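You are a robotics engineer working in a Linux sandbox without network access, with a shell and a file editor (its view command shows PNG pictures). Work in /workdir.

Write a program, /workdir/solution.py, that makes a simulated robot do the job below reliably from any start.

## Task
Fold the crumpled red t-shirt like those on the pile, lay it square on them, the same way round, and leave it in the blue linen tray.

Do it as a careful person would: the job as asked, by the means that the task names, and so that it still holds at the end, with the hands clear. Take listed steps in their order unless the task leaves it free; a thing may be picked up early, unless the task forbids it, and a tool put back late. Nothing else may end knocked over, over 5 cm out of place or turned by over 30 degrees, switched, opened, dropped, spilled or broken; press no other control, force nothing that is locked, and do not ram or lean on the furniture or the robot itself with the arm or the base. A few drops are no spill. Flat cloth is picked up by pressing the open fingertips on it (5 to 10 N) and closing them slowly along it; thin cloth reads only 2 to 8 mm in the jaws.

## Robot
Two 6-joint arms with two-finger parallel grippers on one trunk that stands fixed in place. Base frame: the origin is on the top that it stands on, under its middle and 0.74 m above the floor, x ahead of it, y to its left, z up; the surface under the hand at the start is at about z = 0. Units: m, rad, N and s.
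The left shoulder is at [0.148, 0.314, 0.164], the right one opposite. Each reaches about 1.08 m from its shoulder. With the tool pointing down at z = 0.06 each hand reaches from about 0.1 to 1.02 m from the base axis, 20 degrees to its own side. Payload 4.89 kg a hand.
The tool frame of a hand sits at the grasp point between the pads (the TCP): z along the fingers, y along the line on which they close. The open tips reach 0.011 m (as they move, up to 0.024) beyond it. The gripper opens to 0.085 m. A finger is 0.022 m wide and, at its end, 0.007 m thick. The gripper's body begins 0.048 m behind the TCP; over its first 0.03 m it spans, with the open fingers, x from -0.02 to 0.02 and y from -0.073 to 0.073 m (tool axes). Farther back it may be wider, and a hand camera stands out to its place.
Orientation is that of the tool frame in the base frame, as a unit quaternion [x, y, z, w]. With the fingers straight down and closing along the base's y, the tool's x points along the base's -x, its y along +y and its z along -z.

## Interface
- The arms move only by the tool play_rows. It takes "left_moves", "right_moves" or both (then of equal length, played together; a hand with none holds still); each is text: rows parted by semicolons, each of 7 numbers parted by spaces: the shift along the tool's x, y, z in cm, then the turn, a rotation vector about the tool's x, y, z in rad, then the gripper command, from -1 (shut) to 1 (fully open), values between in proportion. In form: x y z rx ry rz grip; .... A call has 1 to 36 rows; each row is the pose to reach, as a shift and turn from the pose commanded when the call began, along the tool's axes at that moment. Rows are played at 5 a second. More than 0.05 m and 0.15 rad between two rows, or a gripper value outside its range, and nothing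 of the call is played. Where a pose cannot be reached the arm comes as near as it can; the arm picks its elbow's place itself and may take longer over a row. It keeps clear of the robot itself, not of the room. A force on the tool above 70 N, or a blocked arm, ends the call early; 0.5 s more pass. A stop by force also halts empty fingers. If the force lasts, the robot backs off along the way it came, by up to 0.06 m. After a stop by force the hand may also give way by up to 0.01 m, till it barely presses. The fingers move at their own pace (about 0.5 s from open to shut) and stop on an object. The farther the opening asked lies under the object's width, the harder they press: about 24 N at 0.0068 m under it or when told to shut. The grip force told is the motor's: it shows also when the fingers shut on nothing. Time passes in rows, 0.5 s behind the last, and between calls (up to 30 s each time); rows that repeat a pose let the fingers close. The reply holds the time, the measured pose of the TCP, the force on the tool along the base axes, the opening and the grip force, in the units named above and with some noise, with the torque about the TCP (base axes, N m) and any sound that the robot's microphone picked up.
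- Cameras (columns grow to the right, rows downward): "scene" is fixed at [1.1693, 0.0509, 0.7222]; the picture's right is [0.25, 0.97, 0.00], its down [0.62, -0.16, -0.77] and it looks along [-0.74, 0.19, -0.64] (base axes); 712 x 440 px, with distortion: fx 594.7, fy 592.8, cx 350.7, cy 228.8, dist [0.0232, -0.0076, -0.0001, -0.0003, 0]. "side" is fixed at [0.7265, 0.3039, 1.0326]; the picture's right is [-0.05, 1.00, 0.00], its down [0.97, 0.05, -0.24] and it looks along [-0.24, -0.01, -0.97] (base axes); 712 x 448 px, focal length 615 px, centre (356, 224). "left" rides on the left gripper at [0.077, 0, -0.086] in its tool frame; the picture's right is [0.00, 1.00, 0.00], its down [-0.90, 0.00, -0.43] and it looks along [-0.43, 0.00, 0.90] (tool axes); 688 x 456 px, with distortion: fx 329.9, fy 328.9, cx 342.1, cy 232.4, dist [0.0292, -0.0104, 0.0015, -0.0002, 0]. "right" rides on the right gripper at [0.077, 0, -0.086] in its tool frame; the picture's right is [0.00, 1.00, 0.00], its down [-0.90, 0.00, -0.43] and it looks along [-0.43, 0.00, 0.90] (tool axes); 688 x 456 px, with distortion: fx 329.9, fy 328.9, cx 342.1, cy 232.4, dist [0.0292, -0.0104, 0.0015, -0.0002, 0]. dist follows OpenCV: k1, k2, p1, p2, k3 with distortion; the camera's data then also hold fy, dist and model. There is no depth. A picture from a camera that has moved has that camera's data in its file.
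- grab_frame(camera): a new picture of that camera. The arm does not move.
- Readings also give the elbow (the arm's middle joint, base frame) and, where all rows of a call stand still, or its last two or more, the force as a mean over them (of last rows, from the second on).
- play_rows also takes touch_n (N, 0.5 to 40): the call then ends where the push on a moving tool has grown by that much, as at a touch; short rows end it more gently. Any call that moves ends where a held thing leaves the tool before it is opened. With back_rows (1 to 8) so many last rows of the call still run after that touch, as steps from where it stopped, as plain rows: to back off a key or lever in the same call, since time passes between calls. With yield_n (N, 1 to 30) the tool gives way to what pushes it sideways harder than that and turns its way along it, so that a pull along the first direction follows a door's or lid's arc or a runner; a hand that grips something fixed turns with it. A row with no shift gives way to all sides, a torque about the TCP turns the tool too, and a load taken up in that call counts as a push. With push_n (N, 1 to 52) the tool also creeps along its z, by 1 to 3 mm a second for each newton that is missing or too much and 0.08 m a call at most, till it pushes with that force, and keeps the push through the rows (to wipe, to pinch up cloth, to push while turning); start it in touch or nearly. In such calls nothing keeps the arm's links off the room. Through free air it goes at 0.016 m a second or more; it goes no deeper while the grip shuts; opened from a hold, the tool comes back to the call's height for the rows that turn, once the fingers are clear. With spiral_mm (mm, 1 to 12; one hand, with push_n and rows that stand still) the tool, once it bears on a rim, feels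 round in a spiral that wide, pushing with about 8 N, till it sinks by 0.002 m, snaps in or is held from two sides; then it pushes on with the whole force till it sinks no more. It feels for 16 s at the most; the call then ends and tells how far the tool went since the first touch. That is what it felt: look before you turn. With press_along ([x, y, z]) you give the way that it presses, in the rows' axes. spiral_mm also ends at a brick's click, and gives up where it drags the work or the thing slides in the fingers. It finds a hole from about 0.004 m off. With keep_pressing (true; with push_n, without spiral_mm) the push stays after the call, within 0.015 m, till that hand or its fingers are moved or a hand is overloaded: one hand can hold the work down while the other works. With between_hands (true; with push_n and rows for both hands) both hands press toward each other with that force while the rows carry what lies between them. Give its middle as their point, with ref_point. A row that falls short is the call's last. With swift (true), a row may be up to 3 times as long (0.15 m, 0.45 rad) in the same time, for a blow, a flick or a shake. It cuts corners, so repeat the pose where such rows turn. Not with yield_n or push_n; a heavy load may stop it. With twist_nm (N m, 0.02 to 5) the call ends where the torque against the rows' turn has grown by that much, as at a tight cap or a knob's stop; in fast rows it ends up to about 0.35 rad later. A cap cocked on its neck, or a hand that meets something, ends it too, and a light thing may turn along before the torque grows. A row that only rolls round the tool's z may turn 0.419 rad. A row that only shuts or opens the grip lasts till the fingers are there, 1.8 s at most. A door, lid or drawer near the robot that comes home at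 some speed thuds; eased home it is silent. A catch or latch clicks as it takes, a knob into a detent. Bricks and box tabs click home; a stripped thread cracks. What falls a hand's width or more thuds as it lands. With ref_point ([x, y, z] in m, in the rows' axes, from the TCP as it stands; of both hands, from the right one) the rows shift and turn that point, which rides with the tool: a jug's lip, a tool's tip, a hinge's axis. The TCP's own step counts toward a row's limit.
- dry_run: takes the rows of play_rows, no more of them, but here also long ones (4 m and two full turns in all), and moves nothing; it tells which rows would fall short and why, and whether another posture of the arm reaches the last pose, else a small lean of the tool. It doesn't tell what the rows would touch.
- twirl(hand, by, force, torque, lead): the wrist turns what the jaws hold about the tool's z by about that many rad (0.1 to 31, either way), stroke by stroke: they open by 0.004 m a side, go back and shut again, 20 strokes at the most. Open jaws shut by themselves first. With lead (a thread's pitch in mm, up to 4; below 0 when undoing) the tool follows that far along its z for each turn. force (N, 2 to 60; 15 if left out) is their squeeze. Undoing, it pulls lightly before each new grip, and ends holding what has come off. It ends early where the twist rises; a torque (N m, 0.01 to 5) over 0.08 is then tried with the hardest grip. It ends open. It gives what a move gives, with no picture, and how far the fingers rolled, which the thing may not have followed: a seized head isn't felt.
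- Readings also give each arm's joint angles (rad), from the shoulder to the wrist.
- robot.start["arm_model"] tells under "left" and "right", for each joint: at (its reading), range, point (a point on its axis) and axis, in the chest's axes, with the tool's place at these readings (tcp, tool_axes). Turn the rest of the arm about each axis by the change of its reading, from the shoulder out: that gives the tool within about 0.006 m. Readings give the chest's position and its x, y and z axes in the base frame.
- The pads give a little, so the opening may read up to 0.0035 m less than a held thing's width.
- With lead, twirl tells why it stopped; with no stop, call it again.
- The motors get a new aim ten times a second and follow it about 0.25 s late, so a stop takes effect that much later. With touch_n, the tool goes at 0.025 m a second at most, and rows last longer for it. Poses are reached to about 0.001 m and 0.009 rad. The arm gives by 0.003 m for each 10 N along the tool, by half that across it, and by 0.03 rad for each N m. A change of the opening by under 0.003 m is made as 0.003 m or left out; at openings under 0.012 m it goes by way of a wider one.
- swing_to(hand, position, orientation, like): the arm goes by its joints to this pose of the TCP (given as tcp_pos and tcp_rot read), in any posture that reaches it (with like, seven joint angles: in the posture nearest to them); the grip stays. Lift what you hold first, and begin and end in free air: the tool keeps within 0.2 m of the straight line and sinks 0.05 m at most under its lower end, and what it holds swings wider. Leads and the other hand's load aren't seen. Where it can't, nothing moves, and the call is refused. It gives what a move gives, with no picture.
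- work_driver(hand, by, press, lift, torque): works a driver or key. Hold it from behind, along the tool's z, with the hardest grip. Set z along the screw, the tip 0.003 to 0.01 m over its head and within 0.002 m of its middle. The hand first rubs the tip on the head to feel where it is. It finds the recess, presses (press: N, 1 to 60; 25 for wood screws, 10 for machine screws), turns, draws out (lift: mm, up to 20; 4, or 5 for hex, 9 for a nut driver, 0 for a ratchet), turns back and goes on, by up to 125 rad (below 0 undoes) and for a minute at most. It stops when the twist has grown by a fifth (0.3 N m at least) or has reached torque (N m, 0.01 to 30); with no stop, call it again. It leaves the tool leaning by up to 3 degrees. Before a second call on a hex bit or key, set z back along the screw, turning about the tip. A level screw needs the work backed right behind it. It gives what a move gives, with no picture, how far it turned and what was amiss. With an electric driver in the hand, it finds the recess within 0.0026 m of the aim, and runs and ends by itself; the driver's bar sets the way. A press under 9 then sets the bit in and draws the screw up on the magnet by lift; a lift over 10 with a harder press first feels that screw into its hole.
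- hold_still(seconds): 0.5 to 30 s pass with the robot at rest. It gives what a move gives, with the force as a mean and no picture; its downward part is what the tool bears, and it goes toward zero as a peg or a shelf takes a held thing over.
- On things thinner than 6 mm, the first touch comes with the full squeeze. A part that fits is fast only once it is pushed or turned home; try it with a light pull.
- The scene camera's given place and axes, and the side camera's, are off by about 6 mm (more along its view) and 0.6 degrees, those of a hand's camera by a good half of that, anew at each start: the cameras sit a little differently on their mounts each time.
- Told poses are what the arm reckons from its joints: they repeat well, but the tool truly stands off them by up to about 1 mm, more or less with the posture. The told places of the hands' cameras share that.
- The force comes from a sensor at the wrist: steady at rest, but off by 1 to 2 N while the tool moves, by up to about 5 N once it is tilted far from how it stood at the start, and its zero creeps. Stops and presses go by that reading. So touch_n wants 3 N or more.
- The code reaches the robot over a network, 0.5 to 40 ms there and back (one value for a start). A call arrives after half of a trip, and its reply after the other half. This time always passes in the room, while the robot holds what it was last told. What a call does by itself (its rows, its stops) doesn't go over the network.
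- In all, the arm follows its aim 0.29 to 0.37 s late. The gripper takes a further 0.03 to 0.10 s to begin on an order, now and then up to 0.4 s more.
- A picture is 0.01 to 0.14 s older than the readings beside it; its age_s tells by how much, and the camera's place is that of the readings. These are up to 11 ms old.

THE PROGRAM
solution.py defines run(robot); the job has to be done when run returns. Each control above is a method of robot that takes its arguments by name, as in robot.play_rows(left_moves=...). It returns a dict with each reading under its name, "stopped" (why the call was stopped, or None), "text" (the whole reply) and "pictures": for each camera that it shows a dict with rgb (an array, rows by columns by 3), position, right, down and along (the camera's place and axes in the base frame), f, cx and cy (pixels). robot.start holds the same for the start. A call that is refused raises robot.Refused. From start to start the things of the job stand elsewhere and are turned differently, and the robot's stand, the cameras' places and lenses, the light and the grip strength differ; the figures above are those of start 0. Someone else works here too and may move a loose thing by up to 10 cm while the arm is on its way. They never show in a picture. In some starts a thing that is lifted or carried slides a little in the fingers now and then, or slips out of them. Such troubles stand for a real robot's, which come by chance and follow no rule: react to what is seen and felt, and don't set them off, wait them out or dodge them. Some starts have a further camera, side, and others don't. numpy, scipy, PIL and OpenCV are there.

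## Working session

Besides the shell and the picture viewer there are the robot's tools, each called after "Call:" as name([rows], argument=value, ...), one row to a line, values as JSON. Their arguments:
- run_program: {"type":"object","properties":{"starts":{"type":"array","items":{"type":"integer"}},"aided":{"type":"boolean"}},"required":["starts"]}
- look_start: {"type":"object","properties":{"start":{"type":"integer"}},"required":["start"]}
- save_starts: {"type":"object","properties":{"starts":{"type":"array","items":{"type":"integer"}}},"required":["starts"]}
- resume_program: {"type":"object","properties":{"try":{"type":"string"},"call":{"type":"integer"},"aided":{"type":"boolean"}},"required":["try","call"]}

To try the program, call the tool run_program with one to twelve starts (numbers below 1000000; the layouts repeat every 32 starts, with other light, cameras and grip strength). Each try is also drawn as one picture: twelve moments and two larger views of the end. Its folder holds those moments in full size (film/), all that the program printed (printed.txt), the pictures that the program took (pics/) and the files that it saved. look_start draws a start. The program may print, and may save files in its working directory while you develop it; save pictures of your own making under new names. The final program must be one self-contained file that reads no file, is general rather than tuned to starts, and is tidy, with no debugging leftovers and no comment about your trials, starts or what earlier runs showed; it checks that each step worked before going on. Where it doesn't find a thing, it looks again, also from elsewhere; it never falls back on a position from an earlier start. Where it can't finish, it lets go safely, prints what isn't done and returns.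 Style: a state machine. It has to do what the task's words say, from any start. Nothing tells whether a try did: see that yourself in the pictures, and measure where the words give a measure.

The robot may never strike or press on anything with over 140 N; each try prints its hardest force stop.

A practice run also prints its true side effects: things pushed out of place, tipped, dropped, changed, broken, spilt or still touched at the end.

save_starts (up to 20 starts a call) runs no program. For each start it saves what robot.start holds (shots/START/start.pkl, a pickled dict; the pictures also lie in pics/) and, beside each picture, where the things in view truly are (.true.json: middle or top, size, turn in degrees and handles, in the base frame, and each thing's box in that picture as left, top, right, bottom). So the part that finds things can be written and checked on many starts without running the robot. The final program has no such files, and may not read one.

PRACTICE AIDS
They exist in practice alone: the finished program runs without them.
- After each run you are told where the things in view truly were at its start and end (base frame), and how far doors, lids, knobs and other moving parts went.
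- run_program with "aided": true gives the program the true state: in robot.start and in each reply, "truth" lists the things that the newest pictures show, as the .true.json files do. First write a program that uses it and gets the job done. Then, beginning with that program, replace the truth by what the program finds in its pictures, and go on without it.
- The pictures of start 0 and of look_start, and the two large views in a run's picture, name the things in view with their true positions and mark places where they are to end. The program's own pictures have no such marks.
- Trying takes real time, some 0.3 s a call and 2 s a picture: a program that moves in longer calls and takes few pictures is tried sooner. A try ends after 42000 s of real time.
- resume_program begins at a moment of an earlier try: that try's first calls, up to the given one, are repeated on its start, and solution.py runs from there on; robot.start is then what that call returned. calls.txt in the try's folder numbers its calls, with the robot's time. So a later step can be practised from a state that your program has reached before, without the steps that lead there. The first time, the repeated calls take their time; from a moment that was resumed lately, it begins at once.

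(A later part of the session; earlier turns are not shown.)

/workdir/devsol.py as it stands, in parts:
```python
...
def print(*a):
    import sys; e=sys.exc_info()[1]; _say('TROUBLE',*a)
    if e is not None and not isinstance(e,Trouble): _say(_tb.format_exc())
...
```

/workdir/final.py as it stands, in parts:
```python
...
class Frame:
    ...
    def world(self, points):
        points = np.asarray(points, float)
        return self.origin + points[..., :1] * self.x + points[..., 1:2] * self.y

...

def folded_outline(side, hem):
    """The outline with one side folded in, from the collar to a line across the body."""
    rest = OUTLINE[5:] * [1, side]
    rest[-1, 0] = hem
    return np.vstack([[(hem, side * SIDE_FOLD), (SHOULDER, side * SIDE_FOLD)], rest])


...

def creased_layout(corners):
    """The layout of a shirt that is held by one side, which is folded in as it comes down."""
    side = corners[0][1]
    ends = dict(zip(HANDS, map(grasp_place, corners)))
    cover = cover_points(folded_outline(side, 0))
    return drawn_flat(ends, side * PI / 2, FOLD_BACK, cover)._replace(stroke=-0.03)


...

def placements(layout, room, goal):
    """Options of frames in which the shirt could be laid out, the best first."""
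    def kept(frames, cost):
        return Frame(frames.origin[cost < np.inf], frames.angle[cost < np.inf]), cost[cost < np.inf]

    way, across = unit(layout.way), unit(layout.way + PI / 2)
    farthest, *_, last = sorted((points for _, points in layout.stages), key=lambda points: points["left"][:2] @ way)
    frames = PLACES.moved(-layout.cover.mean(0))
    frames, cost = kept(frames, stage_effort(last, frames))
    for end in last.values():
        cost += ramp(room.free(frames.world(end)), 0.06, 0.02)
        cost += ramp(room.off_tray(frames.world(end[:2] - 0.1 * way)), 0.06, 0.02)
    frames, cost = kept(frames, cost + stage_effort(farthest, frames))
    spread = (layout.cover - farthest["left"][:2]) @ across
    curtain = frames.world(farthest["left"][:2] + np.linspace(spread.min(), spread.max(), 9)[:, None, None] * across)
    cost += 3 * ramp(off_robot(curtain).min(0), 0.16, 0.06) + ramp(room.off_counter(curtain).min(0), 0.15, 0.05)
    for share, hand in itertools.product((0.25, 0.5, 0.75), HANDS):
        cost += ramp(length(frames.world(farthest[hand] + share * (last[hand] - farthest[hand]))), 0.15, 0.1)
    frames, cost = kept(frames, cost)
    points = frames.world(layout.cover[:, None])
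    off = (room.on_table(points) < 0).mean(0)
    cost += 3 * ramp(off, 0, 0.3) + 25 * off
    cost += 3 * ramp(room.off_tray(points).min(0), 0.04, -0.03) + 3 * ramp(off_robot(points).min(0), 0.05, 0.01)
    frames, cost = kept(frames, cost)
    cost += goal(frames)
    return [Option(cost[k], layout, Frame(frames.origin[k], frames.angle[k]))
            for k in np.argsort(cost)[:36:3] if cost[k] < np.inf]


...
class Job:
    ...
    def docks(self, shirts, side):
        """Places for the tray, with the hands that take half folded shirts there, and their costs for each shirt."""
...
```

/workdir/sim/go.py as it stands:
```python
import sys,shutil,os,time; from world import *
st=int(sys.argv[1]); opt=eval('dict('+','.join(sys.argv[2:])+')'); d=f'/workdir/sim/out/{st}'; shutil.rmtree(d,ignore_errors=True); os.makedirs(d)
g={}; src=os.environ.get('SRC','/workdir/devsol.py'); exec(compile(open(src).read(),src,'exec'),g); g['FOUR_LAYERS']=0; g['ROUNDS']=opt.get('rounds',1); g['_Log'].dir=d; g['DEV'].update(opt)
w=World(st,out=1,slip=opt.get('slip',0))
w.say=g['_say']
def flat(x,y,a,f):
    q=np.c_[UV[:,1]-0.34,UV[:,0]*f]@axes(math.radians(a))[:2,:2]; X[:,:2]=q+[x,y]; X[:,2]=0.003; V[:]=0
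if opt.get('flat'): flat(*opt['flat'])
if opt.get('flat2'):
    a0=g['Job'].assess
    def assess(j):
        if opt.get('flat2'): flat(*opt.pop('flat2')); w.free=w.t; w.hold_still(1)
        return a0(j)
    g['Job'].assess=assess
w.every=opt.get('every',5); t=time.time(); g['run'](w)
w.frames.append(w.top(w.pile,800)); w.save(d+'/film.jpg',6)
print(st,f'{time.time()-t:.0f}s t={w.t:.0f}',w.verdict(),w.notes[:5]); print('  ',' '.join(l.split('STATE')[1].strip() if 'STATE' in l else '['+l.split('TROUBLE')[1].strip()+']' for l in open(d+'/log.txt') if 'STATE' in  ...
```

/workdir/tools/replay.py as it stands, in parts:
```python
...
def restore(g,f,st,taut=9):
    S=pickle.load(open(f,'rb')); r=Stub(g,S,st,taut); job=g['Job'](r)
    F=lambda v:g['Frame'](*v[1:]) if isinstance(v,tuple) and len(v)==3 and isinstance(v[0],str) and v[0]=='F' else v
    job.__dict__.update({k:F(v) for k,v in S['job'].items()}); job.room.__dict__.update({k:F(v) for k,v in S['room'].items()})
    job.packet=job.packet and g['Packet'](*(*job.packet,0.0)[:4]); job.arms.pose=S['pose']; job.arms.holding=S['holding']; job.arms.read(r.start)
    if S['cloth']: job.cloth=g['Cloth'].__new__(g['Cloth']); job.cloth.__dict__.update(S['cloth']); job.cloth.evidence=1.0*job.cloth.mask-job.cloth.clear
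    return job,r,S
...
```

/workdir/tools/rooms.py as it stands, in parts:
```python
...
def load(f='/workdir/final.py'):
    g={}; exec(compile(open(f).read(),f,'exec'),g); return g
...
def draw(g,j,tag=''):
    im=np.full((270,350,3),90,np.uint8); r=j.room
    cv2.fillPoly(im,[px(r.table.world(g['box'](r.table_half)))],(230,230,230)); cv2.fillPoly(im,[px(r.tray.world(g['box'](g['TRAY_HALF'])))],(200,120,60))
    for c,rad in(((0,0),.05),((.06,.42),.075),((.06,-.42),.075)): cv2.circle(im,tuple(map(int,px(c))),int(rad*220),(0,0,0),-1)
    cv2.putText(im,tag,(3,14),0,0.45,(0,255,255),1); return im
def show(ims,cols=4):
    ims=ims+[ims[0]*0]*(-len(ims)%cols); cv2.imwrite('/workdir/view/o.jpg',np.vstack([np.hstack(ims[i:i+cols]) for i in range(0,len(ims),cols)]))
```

```bash
cd /workdir; cat tools/replay.py; cat tools/rooms.py; ls sim sim/out sim/out/9 | head -80; cat sim/many.sh
```

```text
import sys,pickle,numpy as np,math
from scipy.spatial.transform import Rotation as R
sys.path.insert(0,'/workdir/tools'); from rooms import load
np.set_printoptions(precision=3,suppress=True,linewidth=200)
H=('left','right')
class Stub:
    class Refused(Exception): pass
    def __init__(s,g,S,st,taut):
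        s.g=g; s.taut=taut; s.start=pickle.load(open(f'/workdir/shots/{st%32}/start.pkl','rb')); s.calls=[]
        s.R={h:g['attitude'](S['pose'][h][None])[0] for h in H}; s.p={h:S['at'][3*k:3*k+3] for k,h in enumerate(H)}; s.gr={h:S['pose'][h][6] for h in H}; s.start.update(s.reply())
    def reply(s,stop=None):
        o=dict(stopped=stop,text='',clock=0)
        for h in H: o[h+'_tcp_pos']=s.p[h].tolist(); o[h+'_tcp_rot']=s.R[h].as_quat().tolist(); o[h+'_finger_gap']=max(0.003,(s.gr[h]+1)*0.0425); o[h+'_force']=[0,0,0]
        return o
    def play_rows(s,**k):
        P={};Q={}
        for h in H:
            if h+'_moves' in k:
                r=np.array([[float(x) for x in l.split()] for l in k[h+'_moves'].split(';')]); P[h]=s.p[h]+s.R[h].apply(r[:,:3]/100); Q[h]=s.R[h]*R.from_rotvec(r[:,3:6]); s.gr[h]=r[-1,6]
        n=-1; stop=None
        if 'touch_n' in k and len(P)==2:
            d=np.linalg.norm(P['left']-P['right'],axis=1)
            if d.max()>s.taut: n=int(np.argmax(d>s.taut)); stop='touch'
        s.calls.append((P,Q,k))
        for h in P: s.p[h]=P[h][n]; s.R[h]=Q[h][n]
        return s.reply(stop)
def restore(g,f,st,taut=9):
    S=pickle.load(open(f,'rb')); r=Stub(g,S,st,taut); job=g['Job'](r)
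    F=lambda v:g['Frame'](*v[1:]) if isinstance(v,tuple) and len(v)==3 and isinstance(v[0],str) and v[0]=='F' else v
    job.__dict__.update({k:F(v) for k,v in S['job'].items()}); job.room.__dict__.update({k:F(v) for k,v in S['room'].items()})
    job.packet=job.packet and g['Packet'](*(*job.packet,0.0)[:4]); job.arms.pose=S['pose']; job.arms.holding=S['holding']; job.arms.read(r.start)
    if S['cloth']: job.cloth=g['Cloth'].__new__(g['Cloth']); job.cloth.__dict__.update(S['cloth']); job.cloth.evidence=1.0*job.cloth.mask-job.cloth.clear
    return job,r,S
if __name__=='__main__':
    g=load(); ns={}; exec(open('/workdir/exp/base.py').read(),ns)
    job,r,S=restore(g,sys.argv[1],int(sys.argv[2]),float(sys.argv[3])); getattr(job,S['state'])()
    P,Q,k=r.calls[int(sys.argv[4])]; print([a for a in k if 'moves' not in a])
    for i in range(len(P['left'])):
        t={h:P[h][i]+Q[h][i].apply([0,0,0.022]) for h in H}; q={h:ns['arm'](h,P[h][i],Q[h][i])[2] for h in H}
        print(i+1,P['left'][i],P['right'][i],f"{np.linalg.norm(t['left']-t['right']):.3f}",' | '.join(' '.join(f'{v:5.2f}' for v in q[h].values()) for h in H))
    print(list(q['left']))
import pickle,json,glob,math,numpy as np,cv2,sys
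def load(f='/workdir/final.py'):
    g={}; exec(compile(open(f).read(),f,'exec'),g); return g
class Rb:
    class Refused(Exception): pass
def job_for(g,st):
    rg=np.random.default_rng(st); base=pickle.load(open(f'/workdir/shots/{st%32}/start.pkl','rb'))
    th=sum([json.load(open(x))['things'] for x in glob.glob(f'/workdir/shots/{st%32}/pics/*.true.json')],[])
    p=max([x for x in th if x['name']=='folded staff t-shirt'],key=lambda x:x['centre'][2]); F=g['Frame']
    r=Rb(); r.start=base; j=g['Job'](r); T=F([0,0],-math.pi/4 if p['yaw']<70 else 0.); u,w=T.local(p['centre'][:2])
    far=u+(rg.uniform(0.215,0.27) if p["yaw"]>70 else rg.uniform(0.255,0.295)); far=max(far,0.77) if p['yaw']>70 else far; left=w+rg.uniform(0.175,0.19)
    j.room.table=T.moved([far-0.465,left-0.59]); j.room.table_half=np.array([0.465,0.59]); j.room.tray=j.home=j.pile=F(p['centre'][:2],math.radians(p['yaw']-90)); return j
def px(p): p=np.asarray(p); return np.stack([(0.85-p[...,1])*220,(0.95-p[...,0])*220],-1).round().astype(np.int32)
def draw(g,j,tag=''):
    im=np.full((270,350,3),90,np.uint8); r=j.room
    cv2.fillPoly(im,[px(r.table.world(g['box'](r.table_half)))],(230,230,230)); cv2.fillPoly(im,[px(r.tray.world(g['box'](g['TRAY_HALF'])))],(200,120,60))
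    for c,rad in(((0,0),.05),((.06,.42),.075),((.06,-.42),.075)): cv2.circle(im,tuple(map(int,px(c))),int(rad*220),(0,0,0),-1)
    cv2.putText(im,tag,(3,14),0,0.45,(0,255,255),1); return im
def show(ims,cols=4):
    ims=ims+[ims[0]*0]*(-len(ims)%cols); cv2.imwrite('/workdir/view/o.jpg',np.vstack([np.hstack(ims[i:i+cols]) for i in range(0,len(ims),cols)]))
sim:
cloth.py
go.py
heaps
jit.py
many.sh
out
reg.sh
t1.py
t2.py
t3.py
t4.py
t5.py
world.py

sim/out:
0
1
10
11
12
13
14
15
16
17
18
19
2
20
21
22
23
24
25
26
27
28
29
3
30
31
34
37
38
4
42
43
46
47
48
49
5
50
51
52
54
56
57
58
6
7
8
9

sim/out/9:
d01_pile.jpg
d02_table.jpg
d03_pull_out.jpg
d04_take_far_end.jpg
d05_spread.jpg
d06_fold_hem.jpg
d07_pile.jpg
d08_drape.jpg
d09_peel.jpg
d10_check.jpg
film.jpg
log.txt
r078_peel0.jpg
r078_peel0.pkl
#!/bin/sh
# many.sh "opts" starts...
cd /workdir/sim; o=$1; shift; export OMP_NUM_THREADS=1 OPENBLAS_NUM_THREADS=1
printf '%s\n' "$@" | xargs -P2 -I{} sh -c "python3 go.py {} $o > /tmp/o{} 2>&1"; for s in "$@"; do cut -c1-700 /tmp/o$s; done
```

```bash
cd /workdir; sed -n 1,300p src/a_arms.py
```

```text
"""Fold the crumpled red t-shirt and lay it square on the pile in the linen tray.

The shirt is spread by holding it at two corners and drawing it over the table until it lies flat
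on its face. One side is folded in and the hem is brought up to the shoulders. Lifted by the folded
side, it is then let down on the pile in a zigzag that tucks the other side under. Every state
begins with a look, and whatever goes wrong leads back to spreading.
"""
import copy
import itertools
import math
import time
from collections import namedtuple
from contextlib import suppress
from functools import partial

import cv2
import numpy as np
from scipy.optimize import minimize
from scipy.signal import detrend
from scipy.spatial.transform import Rotation

PI = math.pi


class Trouble(Exception):
    """A step did not do what it should."""


class Unseen(Trouble):
    """A thing is not in the pictures."""


class NoWay(Trouble):
    """The arms cannot make a move."""


# ---------------------------------------------------------------- plane geometry

def unit(angle):
    return np.stack([np.cos(angle), np.sin(angle)], -1)


def bearing(vector):
    return np.arctan2(vector[..., 1], vector[..., 0])


def length(vector):
    return np.linalg.norm(vector, axis=-1)


def wrap(angle, middle=0.0):
    return (angle - middle + PI) % (2 * PI) - PI + middle


class Frame:
    """A place and heading on the table, or an array of them."""

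    def __init__(self, origin, angle):
        self.origin, self.angle = np.asarray(origin, float), angle
        self.x, self.y = unit(angle), unit(angle + PI / 2)

    def world(self, points):
        points = np.asarray(points, float)
        return self.origin + points[..., :1] * self.x + points[..., 1:2] * self.y

    def local(self, points):
        offset = np.asarray(points, float)[..., :2] - self.origin
        return np.stack([(offset * self.x).sum(-1), (offset * self.y).sum(-1)], -1)

    def moved(self, shift):
        return Frame(self.world(shift), self.angle)


def headed(frame, other):
    """A frame, or the same turned half way round, whichever heads more nearly like another."""
    return Frame(frame.origin, wrap(2 * frame.angle, 2 * other.angle) / 2)


def outside_box(points, half):
    """Signed distance from a box that is centred on the origin."""
    excess = np.abs(points) - half
    return length(np.maximum(excess, 0)) + np.minimum(excess.max(-1), 0)


# ---------------------------------------------------------------- the things of the job

TRAY_HALF = np.array([0.195, 0.16])
TRAY_RIM = 0.009
PILE_HALF = np.array([0.186, 0.143])
PILE_TOP = 0.043
COUNTER_TOP, CLUTTER_TOP = 0.125, 0.4


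def off_robot(points):
    """How far points on the table are from the feet of the robot's mast and arms."""
    return np.min([length(points) - 0.05] + [length(points - base[:2]) - 0.08 for base in BASES.values()], 0)


class Room:
    """What the arms have to keep clear of. The tray's x points away from the collars."""

    def __init__(self, cameras):
        self.cameras = np.array(cameras).reshape(-1, 3)
        self.table = self.table_half = self.tray = None
        self.slack = 0.0

    def for_pushing(self):
        """The same room for a hand that has to touch the tray and come close to the counter."""
        room = copy.copy(self)
        room.tray, room.slack = None, 0.035
        return room

    def on_table(self, points):
        return -outside_box(self.table.local(points), self.table_half)

    def off_tray(self, points):
        return outside_box(self.tray.local(points), TRAY_HALF)

    def off_counter(self, points):
        """How far points are from the table's left edge, where a counter adjoins."""
        return self.table_half[1] - self.table.local(points)[..., 1]

    def free(self, points):
        """How far points lie inside the bare part of the table."""
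        return np.min([self.on_table(points), self.off_tray(points), off_robot(points)], 0)

    def off_posts(self, centres):
        """How far points in space are from the robot's mast and the fixed cameras."""
        x, y, z = np.moveaxis(centres, -1, 0)
        return np.min([np.hypot(x + 0.1 * z, y) - 0.045] + [length(centres - at) - 0.07 for at in self.cameras], 0)

    def clearance(self, centres, radii):
        z = centres[..., 2]
        gaps = [z, self.off_posts(centres)]
        if self.tray is not None:
            gaps.append(np.hypot(np.maximum(self.off_tray(centres) + 0.012, 0), np.maximum(z - PILE_TOP, 0)))
        if self.table is not None:
            beside = self.off_counter(centres)
            gaps += [np.maximum(beside + self.slack, z - COUNTER_TOP), np.maximum(beside + 0.08, z - CLUTTER_TOP)]
        return np.min(gaps, 0) - radii


# ---------------------------------------------------------------- the arms

HANDS = ("left", "right")
OTHER = {"left": "right", "right": "left"}
BASES = {"left": np.array([0.06, 0.42, 0.164]), "right": np.array([0.06, -0.42, 0.164])}
UP = np.array([0.0, 0.0, 1.0])
DOWN = Rotation.from_quat([0, 1, 0, 0])
FINGERTIP = 0.022
OPEN, WIDE, AJAR, NARROW, SHUT = 1.0, 0.4, 0.0, -0.45, -1.0

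# A pose is the fingertips' place, the hand's heading, its lean along and across that, and the grip.
YAW, PITCH, ROLL, GRIP = 3, 4, 5, 6
ANY_LEAN = np.array([lean for lean in itertools.product(np.arange(-4, 5) * 0.3, repeat=2)
                     if math.hypot(*lean) < 1.3])
BOTH_TIPS_DOWN = np.array([(pitch, 0.0) for pitch in np.arange(-5, 6) * 0.2])

# An aim that rests has its lowest fingertip at the point's height, however the hand leans; a square one is not twisted.
Aim = namedtuple("Aim", "point yaw grip leans rests square", defaults=[ANY_LEAN, False, False])
Step = namedtuple("Step", "speed aims pause", defaults=[0.0])
Leg = namedtuple("Leg", "poses seconds")

GRIPPER = np.array([[0, 0, -0.07], [0, 0.045, -0.05], [0, -0.045, -0.05], [0.077, 0, -0.09],
                    [0, 0.02, -0.005], [0, -0.02, -0.005]])
RADII = np.repeat([0.075, 0.06, 0.065, 0.048, 0.046, 0.035, 0.028, 0.016], [2, 6, 2, 10, 6, 1, 3, 2])
MOVING = slice(5, -2)


def attitude(poses):
    zero = np.zeros(len(poses))
    turn = Rotation.from_rotvec(np.c_[zero, zero, poses[:, YAW]])
    return turn * Rotation.from_rotvec(np.c_[poses[:, ROLL], -poses[:, PITCH], zero]) * DOWN


def fingertips(poses):
    """The two outer corners at the end of each finger, for each pose."""
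    half = 0.007 + 0.02125 * (poses[:, GRIP] + 1)
    ahead = np.interp(poses[:, GRIP], [-1, 0, 0.4, 0.65, 1], [0.024, 0.022, 0.0186, 0.0158, 0.011]) - FINGERTIP
    corners = np.stack([np.c_[x + 0 * half, y * half, ahead] for y in (1, -1) for x in (0.011, -0.011)], 1)
    return poses[:, None, :3] + corners @ attitude(poses).as_matrix().transpose(0, 2, 1)


def raised(pose, rises):
    return pose + np.outer(rises, np.eye(7)[2])


def aimed(aim):
    """The poses that serve an aim, one for each of its leans."""
    count = len(aim.leans)
    poses = np.c_[np.tile([*aim.point, aim.yaw], (count, 1)), aim.leans, np.full(count, aim.grip)]
    if aim.rests:
        poses[:, 2] += aim.point[2] - fingertips(poses)[..., 2].min(1)
    return poses


def arm_shape(hand, poses):
    """Centres of the spheres that cover the arm, and its leeway at each of its limits (1 is ample)."""
    axes = attitude(poses).as_matrix()
    along, base, inward = axes[:, :, 2], BASES[hand], 1 if hand == "right" else -1
    tcp = poses[:, :3] - FINGERTIP * along - base
    wrist = tcp - 0.242 * along
    radius = np.maximum(length(wrist[:, :2]), 0.134)
    azimuth = bearing(wrist) - inward * np.arcsin(0.1333 / radius)
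    ahead = np.c_[unit(azimuth), 0 * azimuth]
    normal = np.cross(UP, ahead)
    link = np.cross(along, normal)
    spread = length(link)
    link /= spread[:, None] + 1e-9
    offset = inward * normal
    forearm = wrist - 0.0997 * link - 0.1333 * offset
    span = length(forearm)
    bend = np.arccos(np.clip((span ** 2 - 0.425 ** 2 - 0.3922 ** 2) / (2 * 0.425 * 0.3922), -1, 1))
    lift = (np.arctan2((forearm * ahead).sum(1), forearm[:, 2])
            - np.arctan2(0.3922 * np.sin(bend), 0.425 + 0.3922 * np.cos(bend)))
    elbow = 0.425 * (np.sin(lift)[:, None] * ahead + np.cos(lift)[:, None] * UP)
    roll = wrap(np.arctan2((axes[:, :, 1] * link).sum(1), -(axes[:, :, 0] * link).sum(1)), azimuth - poses[:, YAW])
    links = [(0 * offset - 0.1 * UP, 0 * offset, 2), (0.138 * offset, elbow + 0.138 * offset, 6),
             (elbow + 0.07 * offset, elbow, 2), (0.85 * elbow + 0.15 * forearm, forearm, 7),
             (forearm + 0.045 * offset, forearm + 0.133 * offset, 3), (wrist - 0.05 * link, wrist, 2),
             (wrist + 0.04 * along, wrist + 0.15 * along, 4)]
    centres = [np.linspace(start, end, count, axis=1) for start, end, count in links]
    centres.append(tcp[:, None] + GRIPPER @ axes.transpose(0, 2, 1))
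    centres = np.concatenate(centres, 1)
    itself = length(centres[:, -10:, None] - centres[:, None, :6]) - RADII[-10:, None] - RADII[:6]
    leeway = [(0.808 - span) / 0.04, (span - 0.17) / 0.08, (radius - 0.235) / 0.04, (spread - 0.3) / 0.2,
              (2.9 - np.abs(roll)) / 0.4, (itself.min((1, 2)) - 0.03) / 0.04]
    return centres + base, np.stack(leeway, 1)


def arm_gaps(left, right):
    """The least gap between every one of some shapes of the left arm and of the right one."""
    a, b = (shapes.reshape(-1, 3).astype(np.float32) for shapes in (left, right))
    distance = np.sqrt(np.maximum((a * a).sum(1)[:, None] + (b * b).sum(1) - 2 * a @ b.T, 0))
    distance = distance.reshape(len(left), len(RADII), len(right), len(RADII))
    return ((distance - RADII.astype(np.float32)).min(3) - RADII[:, None]).min(1)


def passable(rows, room):
    """Whether the arms reach, and keep clear of each other and of posts, at each of some pairs of poses."""
    shapes, leeways = zip(*(arm_shape(hand, rows[:, k]) for k, hand in enumerate(HANDS)))
    return (np.diag(arm_gaps(*shapes)).min() > 0.005 and np.array(leeways)[..., 0].min() > -0.15
            and (room.off_posts(np.array(shapes)) - RADII).min() > -0.008)


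def strain(leeway):
    return np.where(leeway < 0, np.inf, 2 * np.clip(1 - leeway, 0, 1) ** 2)


def cheapest(costs, changes):
    """Dynamic programming over a chain of choices; changes holds one matrix for each axis of a cost."""
    totals = [costs[0]]
    for cost, change in zip(costs[1:], changes):
        total = totals[-1]
        for matrix in change:
            total = (total[..., None] + matrix.reshape(len(matrix), *[1] * (total.ndim - 1), -1)).min(0)
        totals.append(total + cost)
    picks = [np.unravel_index(totals[-1].argmin(), totals[-1].shape)]
    for total, change in zip(totals[-2::-1], changes[::-1]):
        total = total + sum(np.ix_(*[matrix[:, k] for matrix, k in zip(change, picks[-1])]))
        picks.append(np.unravel_index(total.argmin(), total.shape))
    return totals[-1].min(), picks[::-1]


class Course:
    """The leans open to one hand along a chain of aims."""

    def __init__(self, hand, aims, room, extra):
        poses = [aimed(aim) for aim in aims]
        stacked = np.vstack(poses)
        shapes, leeway = arm_shape(hand, stacked)
        gap = room.clearance(shapes[:, MOVING], RADII[MOVING]).min(1)
        cost = strain(leeway).sum(1) + 0.3 * strain(gap / 0.015) + 0.5 * length(stacked[:, PITCH:GRIP]) ** 2
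        cost[0] = extra
        cuts = np.cumsum([len(p) for p in poses])[:-1]
        keep = [np.isfinite(c) for c in np.split(cost, cuts)]
        self.cost = np.inf
        if all(k.any() for k in keep):
            self.poses, self.shapes, self.costs = ([part[k] for part, k in zip(np.split(whole, cuts), keep)]
                                                   for whole in (stacked, shapes, cost))
            self.changes = [0.25 * length(a[:, None, PITCH:GRIP] - b[:, PITCH:GRIP]) ** 2
                            / (length(a[0, :3] - b[0, :3]) + 0.003) for a, b in zip(self.poses, self.poses[1:])]
            self.cost = cheapest(self.costs, [[c] for c in self.changes])[0]


class Arms:
    """Plans and plays moves of both hands."""

    def __init__(self, robot, room):
        self.robot, self.room = robot, room
        self.pose, self.holding = {}, set()
        self.skew = dict.fromkeys(HANDS, (0.0, 0.0))
        self.read(robot.start)

    def read(self, reply):
        self.reply = reply
        for hand in HANDS:
            turn = Rotation.from_quat(reply[hand + "_tcp_rot"])
            point = np.array(reply[hand + "_tcp_pos"]) + turn.apply(FINGERTIP * UP)
            _, _, z, w = (turn * DOWN.inv()).as_quat()
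```

```bash
cd /workdir; cat > /tmp/cr1.py <<'E'
import sys,glob,time,itertools; sys.path.insert(0,'/workdir/tools')
from replay import *; import rooms; from functools import partial
g=load(); ims=[]
for st in (55,60,61,73):
    f=sorted(glob.glob(f'/workdir/runs/018_start{st}/s*_assess.pkl'))[1]; job,r,S=restore(g,f,st); room=job.room
    T=room.table; print(st,'far',(T.origin@T.x+room.table_half[0]).round(3),'near',(T.origin@T.x-room.table_half[0]).round(3),'left',(T.origin@T.y+room.table_half[1]).round(3),'tray',np.array([room.tray.origin@T.x,room.tray.origin@T.y]),'home',np.array([job.home.origin@T.x,job.home.origin@T.y]))
    for corners in [(("hem",-1),("shoulder",-1)),(("shoulder",-1),("hem",-1)),(("hem",1),("shoulder",1)),(("shoulder",1),("hem",1))]:
        side=corners[0][1]; o=g['placements'](g['creased_layout'](corners),room,partial(job.fold_goal,side=side))
        im=rooms.draw(g,job,f'{st} {corners[0][0]}L side{side} '+(f'{o[0].cost:.1f}' if o else 'none'))
        if o:
            F=o[0].frame; cv2=g['cv2']; cv2.polylines(im,[rooms.px(F.world(g['folded_outline'](side,0)))],True,(0,0,255),1)
            w,c=job.docks(g['Frame']([F.origin],np.array([F.angle])),side); k=c[:,0].argmin(); cv2.polylines(im,[rooms.px(w[k][0].world(g['box'](g['TRAY_HALF'])))],True,(255,0,0),1); cv2.putText(im,f'sh={w[k][1][0]} {c[k,0]:.1f}',(3,260),0,0.45,(0,255,255),1)
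            for h,col in (('left',(0,160,0)),('right',(255,0,255))): cv2.polylines(im,[rooms.px(np.array([F.world(e[h][:2]) for _,e in o[0].layout.stages]))],False,col,1)
        ims.append(im)
rooms.show(ims)
E
time python3 /tmp/cr1.py
```

```text
55 far 0.461 near -0.42 left 0.777 tray [-0.194  0.613] home [0.162 0.591]
60 far 0.41 near -0.525 left 0.819 tray [-0.192  0.633] home [0.159 0.637]
61 far 0.463 near -0.401 left 0.765 tray [-0.187  0.612] home [0.175 0.579]
73 far 0.409 near -0.527 left 0.824 tray [-0.193  0.643] home [0.16  0.646]
real	0m3.996s
user	0m3.660s
sys	0m0.234s
```

View /workdir/view/o.jpg

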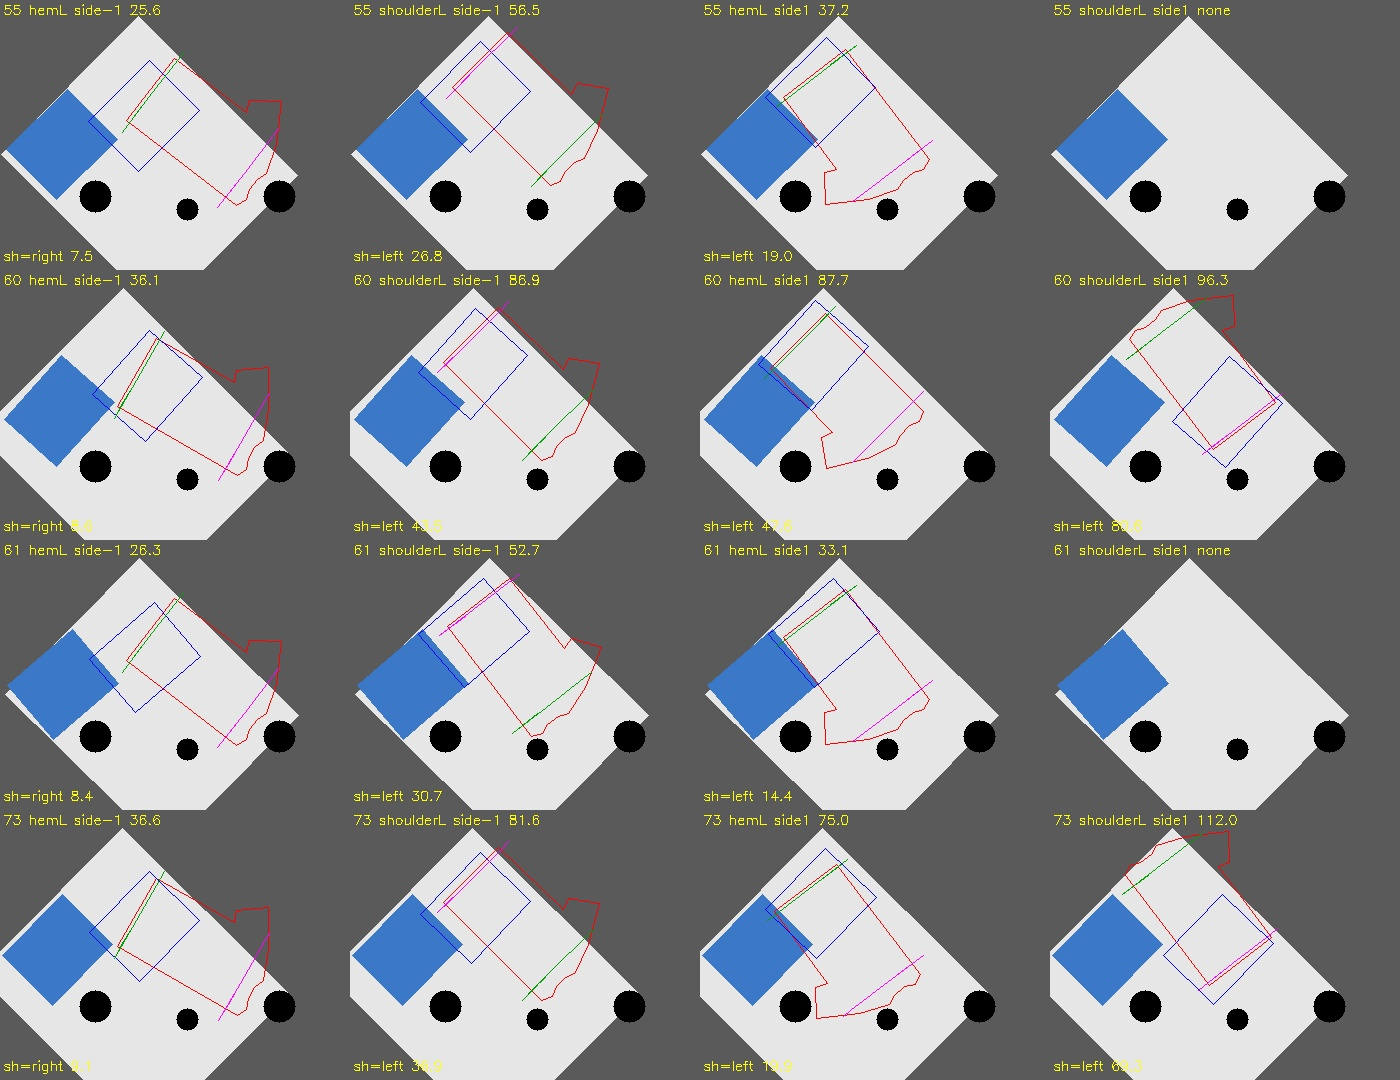

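```bash
cd /workdir; sed -n 300,490p src/a_arms.py | grep -n "def pinch" ; sed -n '/def pinch/,/def release/p' src/a_arms.py; for d in runs/01[4-8]_start*; do echo -n "$(basename $d): "; grep "STATE\|match\|doubled\|flaws" $d/log.txt | awk '/STATE/{s=$NF} /doubled/{printf "D%s ",$(NF-2)} /match/{printf "%s:%s ",substr(s,1,6),$NF} /flaws/{sub(/.*flaws/,""); gsub(/[^0-9. ]/,""); gsub(/ +/," "); printf "[%s] ",$0}'; echo; done; grep -A3 "#64" runs/018_start73/log.txt | cut -c1-330 | head -8
```

```text
171:    def pinch(self, hands, inward=None, press=7):
    def pinch(self, hands, inward=None, press=7):
        """Closes fingers that rest on the cloth; those that catch nothing try again, feeling for the pressure."""
        self.play({hand: self.closing(hand, inward, press) for hand in hands})
        for again in (True, False):
            self.holding |= {hand for hand in hands if self.gap(hand) > 0.0014}
            hands = [hand for hand in hands if hand not in self.holding]
            if not hands:
                return
            if again:
                self.play({hand: self.still(hand, [AJAR] * 4, [0, 0, -0.008, -0.013]) for hand in hands})
                self.play({hand: self.still(hand, [AJAR] * 3 + [SHUT]) for hand in hands}, push_n=7)
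        raise Trouble("a pinch caught no cloth")

    def release(self, hands=HANDS):
014_start33: assess:0.745 D0.925 
014_start34: D0.784 assess:0.868 assess:0.947 fold_h:0.965 measur:0.927 [ 1.06 1.87 0.4] 
014_start37: D0.618 D0.785 assess:0.937 assess:0.917 fold_h:0.910 measur:0.955 measur:0.941 [ 1.7 0.02 0.3] 
014_start46: assess:0.782 D0.920 assess:0.960 fold_h:0.942 measur:0.942 [ 0.94 1.1 0.62] 
015_start38: D0.810 assess:0.926 assess:0.896 fold_h:0.907 measur:0.944 measur:0.942 [ 1.73 0.08 0.11] 
015_start42: assess:0.701 D0.907 assess:0.969 fold_h:0.959 measur:0.953 [ 1.18 0.32 0.32] 
015_start47: D0.899 assess:0.901 assess:0.932 fold_h:0.937 measur:0.941 [ 1.33 0.51 0.37] 
015_start48: assess:0.782 D0.909 assess:0.916 assess:0.942 fold_h:0.938 measur:0.930 [ 1.66 0.87 0.03] 
016_start41: assess:0.807 fold_h:0.920 measur:0.971 D0.854 fold_h:0.994 measur:1.033 [ 1.19 3.61 0.15] 
016_start50: D0.888 assess:0.933 assess:0.920 fold_h:0.933 measur:0.947 [ 0.66 0.79 0.49] 
016_start51: D0.886 D0.751 D0.801 D0.800 
016_start56: assess:0.637 D0.896 assess:0.837 assess:0.903 fold_h:0.911 measur:0.950 [ 0.75 0.81 0.03] 
017_start36: D0.730 assess:0.790 D0.916 D0.691 D0.734 
017_start49: assess:0.679 D0.922 assess:0.932 fold_h:0.931 measur:0.952 measur:0.950 [ 0.75 0.64 0.33 0.29] 
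017_start52: assess:0.710 D0.924 assess:0.928 fold_h:0.912 measur:0.945 [ 0.77 0.86 0.54 0.65] 
017_start57: D0.905 assess:0.911 fold_h:0.905 measur:0.936 [ 0.94 1.2 0.5 0.17] D0.248 
018_start35: D0.891 assess:0.955 fold_h:0.960 measur:0.948 [ 0.56 0.14 0.45 0.63] 
018_start44: D0.789 assess:0.942 assess:0.887 assess:0.866 fold_h:0.829 assess:0.867 fold_h:0.853 measur:0.894 measur:0.906 [ 2.03 0.07 0.91 0.01] D0.234 
018_start55: 
018_start60: 
018_start61: assess:0.804 assess:0.737 
018_start73: assess:0.823 assess:0.839 
 2434s t=106.1 #64   play  | [0.067, -0.048, 0.066] F[0.8, 0.6, 0.3] g0.0432 | [0.401, -0.419, 0.447] F[-0.3, 0.7, -0.2] g0.0852
      ! left hand out of reach, approached as far as the arm can: row 9 (row 9: the arm would meet the robot's body; short by 0.004 m and 0.0 rad)
 2434s t=106.1 #64 TROUBLE pull_out: an arm fell short
 2434s t=106.1 #64 STATE recover
 2442s t=108.1 #65   play  | [0.122, -0.025, 0.158] F[1.2, 0.0, -0.8] g0.0432 | [0.401, -0.42, 0.447] F[-0.3, 0.5, -0.4] g0.0424
 2442s t=108.1 #65 STATE make_room
 2442s t=108.1 #65 STATE assess
```

```bash
cd /workdir; sed -n '/def lowest/,/def pinch/p' src/a_arms.py; cat /tmp/ed.py; grep -n "for_pushing\|tray is" src/*.py tools/*.py sim/*.py; grep -n "pile\|tray" sim/world.py sim/cloth.py | cut -c1-200 | head -20
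```

```text
    def lowest(self, hand):
        return fingertips(self.pose[hand][None])[0, :, 2].min()

    def backward(self, hand, distance):
        return attitude(self.pose[hand][None]).apply(-distance * UP)[0]

    def here(self, hand, shift=(0, 0, 0), grip=None):
        pose = self.pose[hand]
        return Aim(pose[:3] + shift, pose[YAW], pose[GRIP] if grip is None else grip, pose[None, PITCH:GRIP])

    def plan(self, *legs, twists=(0.0,), period=PI, loose=(), room=None):
        """Chooses the leans for legs of steps and returns the cost and the legs to follow.

        A hand that holds nothing, or is named as loose, may have one of the twists and any number of
        periods added to its yaws. The others keep the twist that they have toward their first aim.
        """
        steps = [step for leg in legs for step in leg]
        ends = {}
        for hand in HANDS:
            pose = self.pose[hand]
            ends[hand] = [Aim(pose[:3], pose[YAW], pose[GRIP], pose[None, PITCH:GRIP])]
            for step in steps:
                ends[hand].append(step.aims.get(hand, ends[hand][-1]))
        counts = [max(math.ceil(max(length(np.subtract(aims[k + 1].point, aims[k].point)) / 0.14,
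                                    3 if k == 0 else abs(aims[k + 1].yaw - aims[k].yaw) / 0.6, 1))
                      for aims in ends.values()) for k in range(len(steps))]
        bound = self.holding - set(loose)
        options = [self.courses(hand, ends[hand], counts, twists, period, hand in bound, room or self.room)
                   for hand in HANDS]
        best = (np.inf,)
        for left, right in sorted(itertools.product(*options), key=lambda pair: pair[0].cost + pair[1].cost)[:12]:
            if left.cost + right.cost > best[0] - 1:
                break
            costs = [a[:, None] + b + 2 * strain((arm_gaps(p, q) - 0.01) / 0.05) if k else a[:, None] + b
                     for k, (a, b, p, q) in enumerate(zip(left.costs, right.costs, left.shapes, right.shapes))]
            cost, picks = cheapest(costs, list(zip(left.changes, right.changes)))
            nodes = np.array([[p[i], q[j]] for p, q, (i, j) in zip(left.poses, right.poses, picks)])
            if cost < best[0] and passable((nodes[1:] + nodes[:-1]) / 2, self.room):
                best = cost, nodes
        if len(best) == 1:
            raise NoWay("the arms cannot make the move")
        return best[0], self.timed(best[1], legs, counts)

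    @staticmethod
    def courses(hand, ends, counts, twists, period, bound, room):
        moved = [aim is not ends[0] for aim in ends]
        if not any(moved):
            turns = [(0.0, 0.0, 0.0)]
        else:
            first = ends[moved.index(True)]
            if bound:
                turns = [(ends[0].yaw - first.yaw, 0.0, 0.0)]
            else:
                middle = bearing(np.asarray(first.point) - BASES[hand])
                turns = [(turn, twist, 2 * abs(twist) + 0.3 * abs(first.yaw + twist + turn - ends[0].yaw))
                         for twist in twists for turn in np.arange(-4, 5) * period
                         if abs(first.yaw + twist + turn - middle) < 3.2]
        found = []
        for turn, twist, extra in turns:
            turned = [aim._replace(yaw=aim.yaw + turn + twist * (not aim.square),
                                   leans=aim.leans * (-1) ** round(turn / PI)) if flag else aim
                      for aim, flag in zip(ends, moved)]
            chain = turned[:1]
            for a, b, count in zip(turned, turned[1:], counts):
                far = length(np.subtract(a.point, b.point)) > 0.06 or abs(a.yaw - b.yaw) > 0.3
                for share in np.arange(1, count) / count:
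                    point, yaw = (np.multiply(p, 1 - share) + np.multiply(q, share) for p, q in zip(a[:2], b[:2]))
                    chain.append(Aim(point, yaw, b.grip, np.vstack([ANY_LEAN] * int(far) + [a.leans[:1], b.leans])))
                chain.append(b)
            found.append(Course(hand, chain, room, extra))
        return [course for course in found if course.cost < np.inf]

    @staticmethod
    def timed(nodes, legs, counts):
        done, counts, result = 0, iter(counts), []
        for leg in legs:
            poses, seconds = [nodes[done]], [0.0]
            for step in leg:
                for _ in range(next(counts)):
                    done += 1
                    change = nodes[done] - poses[-1]
                    turn = length(change[:, YAW:GRIP]).max()
                    seconds.append(max(length(change[:, :3]).max() / step.speed, turn / 1.4, 0.01))
                    poses.append(nodes[done])
                if step.pause:
                    poses.append(poses[-1])
                    seconds.append(step.pause)
            result.append(Leg(np.array(poses), np.cumsum(seconds)))
        return result

    def follow(self, leg, **options):
        count = math.ceil(leg.seconds[-1] / 0.2)
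        times = np.arange(1, count + 1) / count * leg.seconds[-1]
        nodes = np.array([[self.pose[hand] for hand in HANDS], *leg.poses[1:]]).reshape(len(leg.poses), -1)
        rows = np.array([np.interp(times, leg.seconds, column) for column in nodes.T]).T.reshape(count, 2, -1)
        shapes = [arm_shape(hand, rows[:, k])[0] for k, hand in enumerate(HANDS)]
        if np.diag(arm_gaps(*shapes)).min() < -0.005:
            raise NoWay("the arms would meet")
        for first in range(0, count, 36):
            stopped = self.play({hand: rows[first:first + 36, k] for k, hand in enumerate(HANDS)}, **options)
            if stopped:
                return stopped
        if max(length(self.point(hand) - rows[-1, k, :3]) for k, hand in enumerate(HANDS)) > 0.02:
            raise Trouble("an arm fell short")
        return None

    def go(self, *steps, **options):
        self.follow(self.plan(steps, **options)[1][0])

    def play(self, rows, **options):
        """Plays rows of poses for some hands; returns why a touch ended them, if one did."""
        for hand, poses in rows.items():
            poses = np.vstack([self.pose[hand], poses])
            turns = attitude(poses)
            tcp = poses[:, :3] - turns.apply(FINGERTIP * UP)
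            back = turns[0].inv()
            table = np.c_[100 * back.apply(tcp - tcp[0]), (back * turns).as_rotvec(), poses[:, GRIP].clip(-1, 1)]
            options[hand + "_moves"] = "; ".join(" ".join(f"{v:.4f}" for v in row) for row in table[1:])
            if length(np.diff(tcp, axis=0)).max() > 0.049 or (turns[:-1].inv() * turns[1:]).magnitude().max() > 0.145:
                options["swift"] = True
        try:
            reply = self.robot.play_rows(**options)
        except self.robot.Refused as refusal:
            raise NoWay(f"a move was refused: {refusal}") from refusal
        for hand, poses in rows.items():
            self.pose[hand] = poses[-1]
        self.read(reply)
        lost = {hand for hand in self.holding if self.gap(hand) < 0.0012}
        self.holding -= lost
        if lost:
            raise Trouble("the cloth slipped out of the " + " and the ".join(sorted(lost)) + " hand")
        if reply["stopped"] and ("touch_n" not in options or "limit" in reply["stopped"]):
            raise Trouble(reply["stopped"])
        return reply["stopped"]

    def still(self, hand, grips, rises=0.0):
        """Rows that work a hand's fingers and at most draw it back a little."""
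        poses = np.tile(self.pose[hand], (len(grips), 1))
        poses[:, GRIP] = grips
        poses[:, :3] += np.outer(rises, self.backward(hand, 1))
        return poses

    def closing(self, hand, inward, press):
        """Rows that shut a resting hand while its lowest fingertip goes on pressing, and then lift it a little.

        If the way into the cloth is given, the inner finger keeps its place and the outer one sweeps up to it.
        """
        grips = np.r_[np.linspace(self.pose[hand][GRIP], -0.6, 4 + int(self.pose[hand][GRIP] > 0.2) * 2), SHUT, SHUT]
        poses = self.still(hand, grips)
        tips = fingertips(poses)
        if inward is not None:
            inner = tips[:, (tips[0, :, :2] @ inward).argmax()]
            poses[:, :2] += inner[0, :2] - inner[:, :2]
            poses[1:-1, GRIP] = grips[:-2]
        lowest = tips[..., 2].min(1)
        poses[:, 2] += lowest[0] - lowest + np.clip(0.0003 * (self.reply[hand + "_force"][2] - press), -0.002, 0.01)
        return np.vstack([poses, raised(poses[-1], [0.006, 0.014])])

    def pinch(self, hands, inward=None, press=7):
import re
def sub(f,a,b,n=1):
    s=open(f).read(); assert s.count(a)>=1,(f,a); assert n!=1 or s.count(a)==1,(f,a,s.count(a)); open(f,'w').write(s.replace(a,b))
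def between(f,a,b,new):
    s=open(f).read(); i=s.index(a); j=s.index(b,i) if b else len(s); open(f,'w').write(s[:i]+new+s[j:])
A,B,C,D=('/workdir/src/'+n for n in('a_arms.py','b_eyes.py','c_job.py','dev.py'))
src/a_arms.py:107:    def for_pushing(self):
src/a_arms.py:135:        if self.tray is not None:
src/b_eyes.py:180:        raise Unseen("the tray is not in sight")
src/c_job.py:544:            approach, sink, push = self.easiest(ways, period=2 * PI, room=self.room.for_pushing())
src/c_job.py:549:                             room=self.room.for_pushing())
src/c_job.py:923:                                                       room=self.room.for_pushing())
src/c_job.py:962:            self.undone["tray"] = "the tray is not back in its place"
sim/world.py:35:        s.pile=np.array(p['centre'][:2]+[0.]); s.pa=axes(math.radians(p['yaw']-90)); A=s.ta=axes(-math.pi/4 if p['yaw']<70 else 0.)
sim/world.py:36:        u,w,_=A@s.pile; far=u+(rg.uniform(0.215,0.27) if p['yaw']>70 else rg.uniform(0.255,0.285)); far=max(far,0.79) if p['yaw']>70 else far; left=w+rg.uniform(0.175,0.19); far=0.407 
sim/world.py:37:        s.boxes=[(A[0]*(far-0.465)+A[1]*(left-0.59)+[0,0,-0.02],A,np.array([0.465,0.59,0.02]),(222,230,220),14),(s.pile+[0,0,0.0045],s.pa,np.array([0.195,0.16,0.0045]),(85,120,170),3),
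sim/world.py:38:                 (s.pile+s.pa[0]*0.015+[0,0,0.025],s.pa,np.array([0.171,0.143,0.018]),RED,3),(np.array([0,0,-0.84]),np.eye(3),np.array([3,3,0.1]),(130,135,128),16),
sim/world.py:44:        s.ptri=s.pile+(0.489-s.puv[...,1:])*s.pa[0]+s.puv[...,:1]*s.pa[1]+[0,0,0.0435]
sim/world.py:49:        s.gap={h:0.085 for h in H}; s.g={h:1.0 for h in H}; s.hold={h:None for h in H}; s.F={h:np.zeros(3) for h in H}; s.base=base; s.home=s.pile.copy()
sim/world.py:122:                q=s.pa[:2]@(t-s.pile); e=np.array([0.206,0.171])-np.abs(q)
sim/world.py:125:                    if e[a]>0.012: s.note('HIT tray from above'); continue
sim/world.py:126:                    on=(np.abs((X[:,:3]-s.pile)@s.pa[:2].T)<[0.2,0.165]).all(1)&(X[:,2]>0.008)
sim/world.py:128:                    X[on,:3]+=d; s.pile=s.pile+d; s.ptri=s.ptri+d; s.dirty=True
sim/world.py:195:        q=(X[:,:3]-s.pile)@s.pa.T; lo,hi=q.min(0),q.max(0); e=np.r_[-0.186-lo[0],hi[0]-0.186,-0.143-lo[1],hi[1]-0.143]*100
sim/world.py:201:        ok=ok and np.linalg.norm(s.pile-s.home)<0.05
sim/world.py:202:        return ok,f"tray {np.linalg.norm(s.pile-s.home):.3f} edges(near far right left) {e.round(1)} fill {fill:.2f} neck {neck.round(3)} up {up} top {hi[2]:.3f}"
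```

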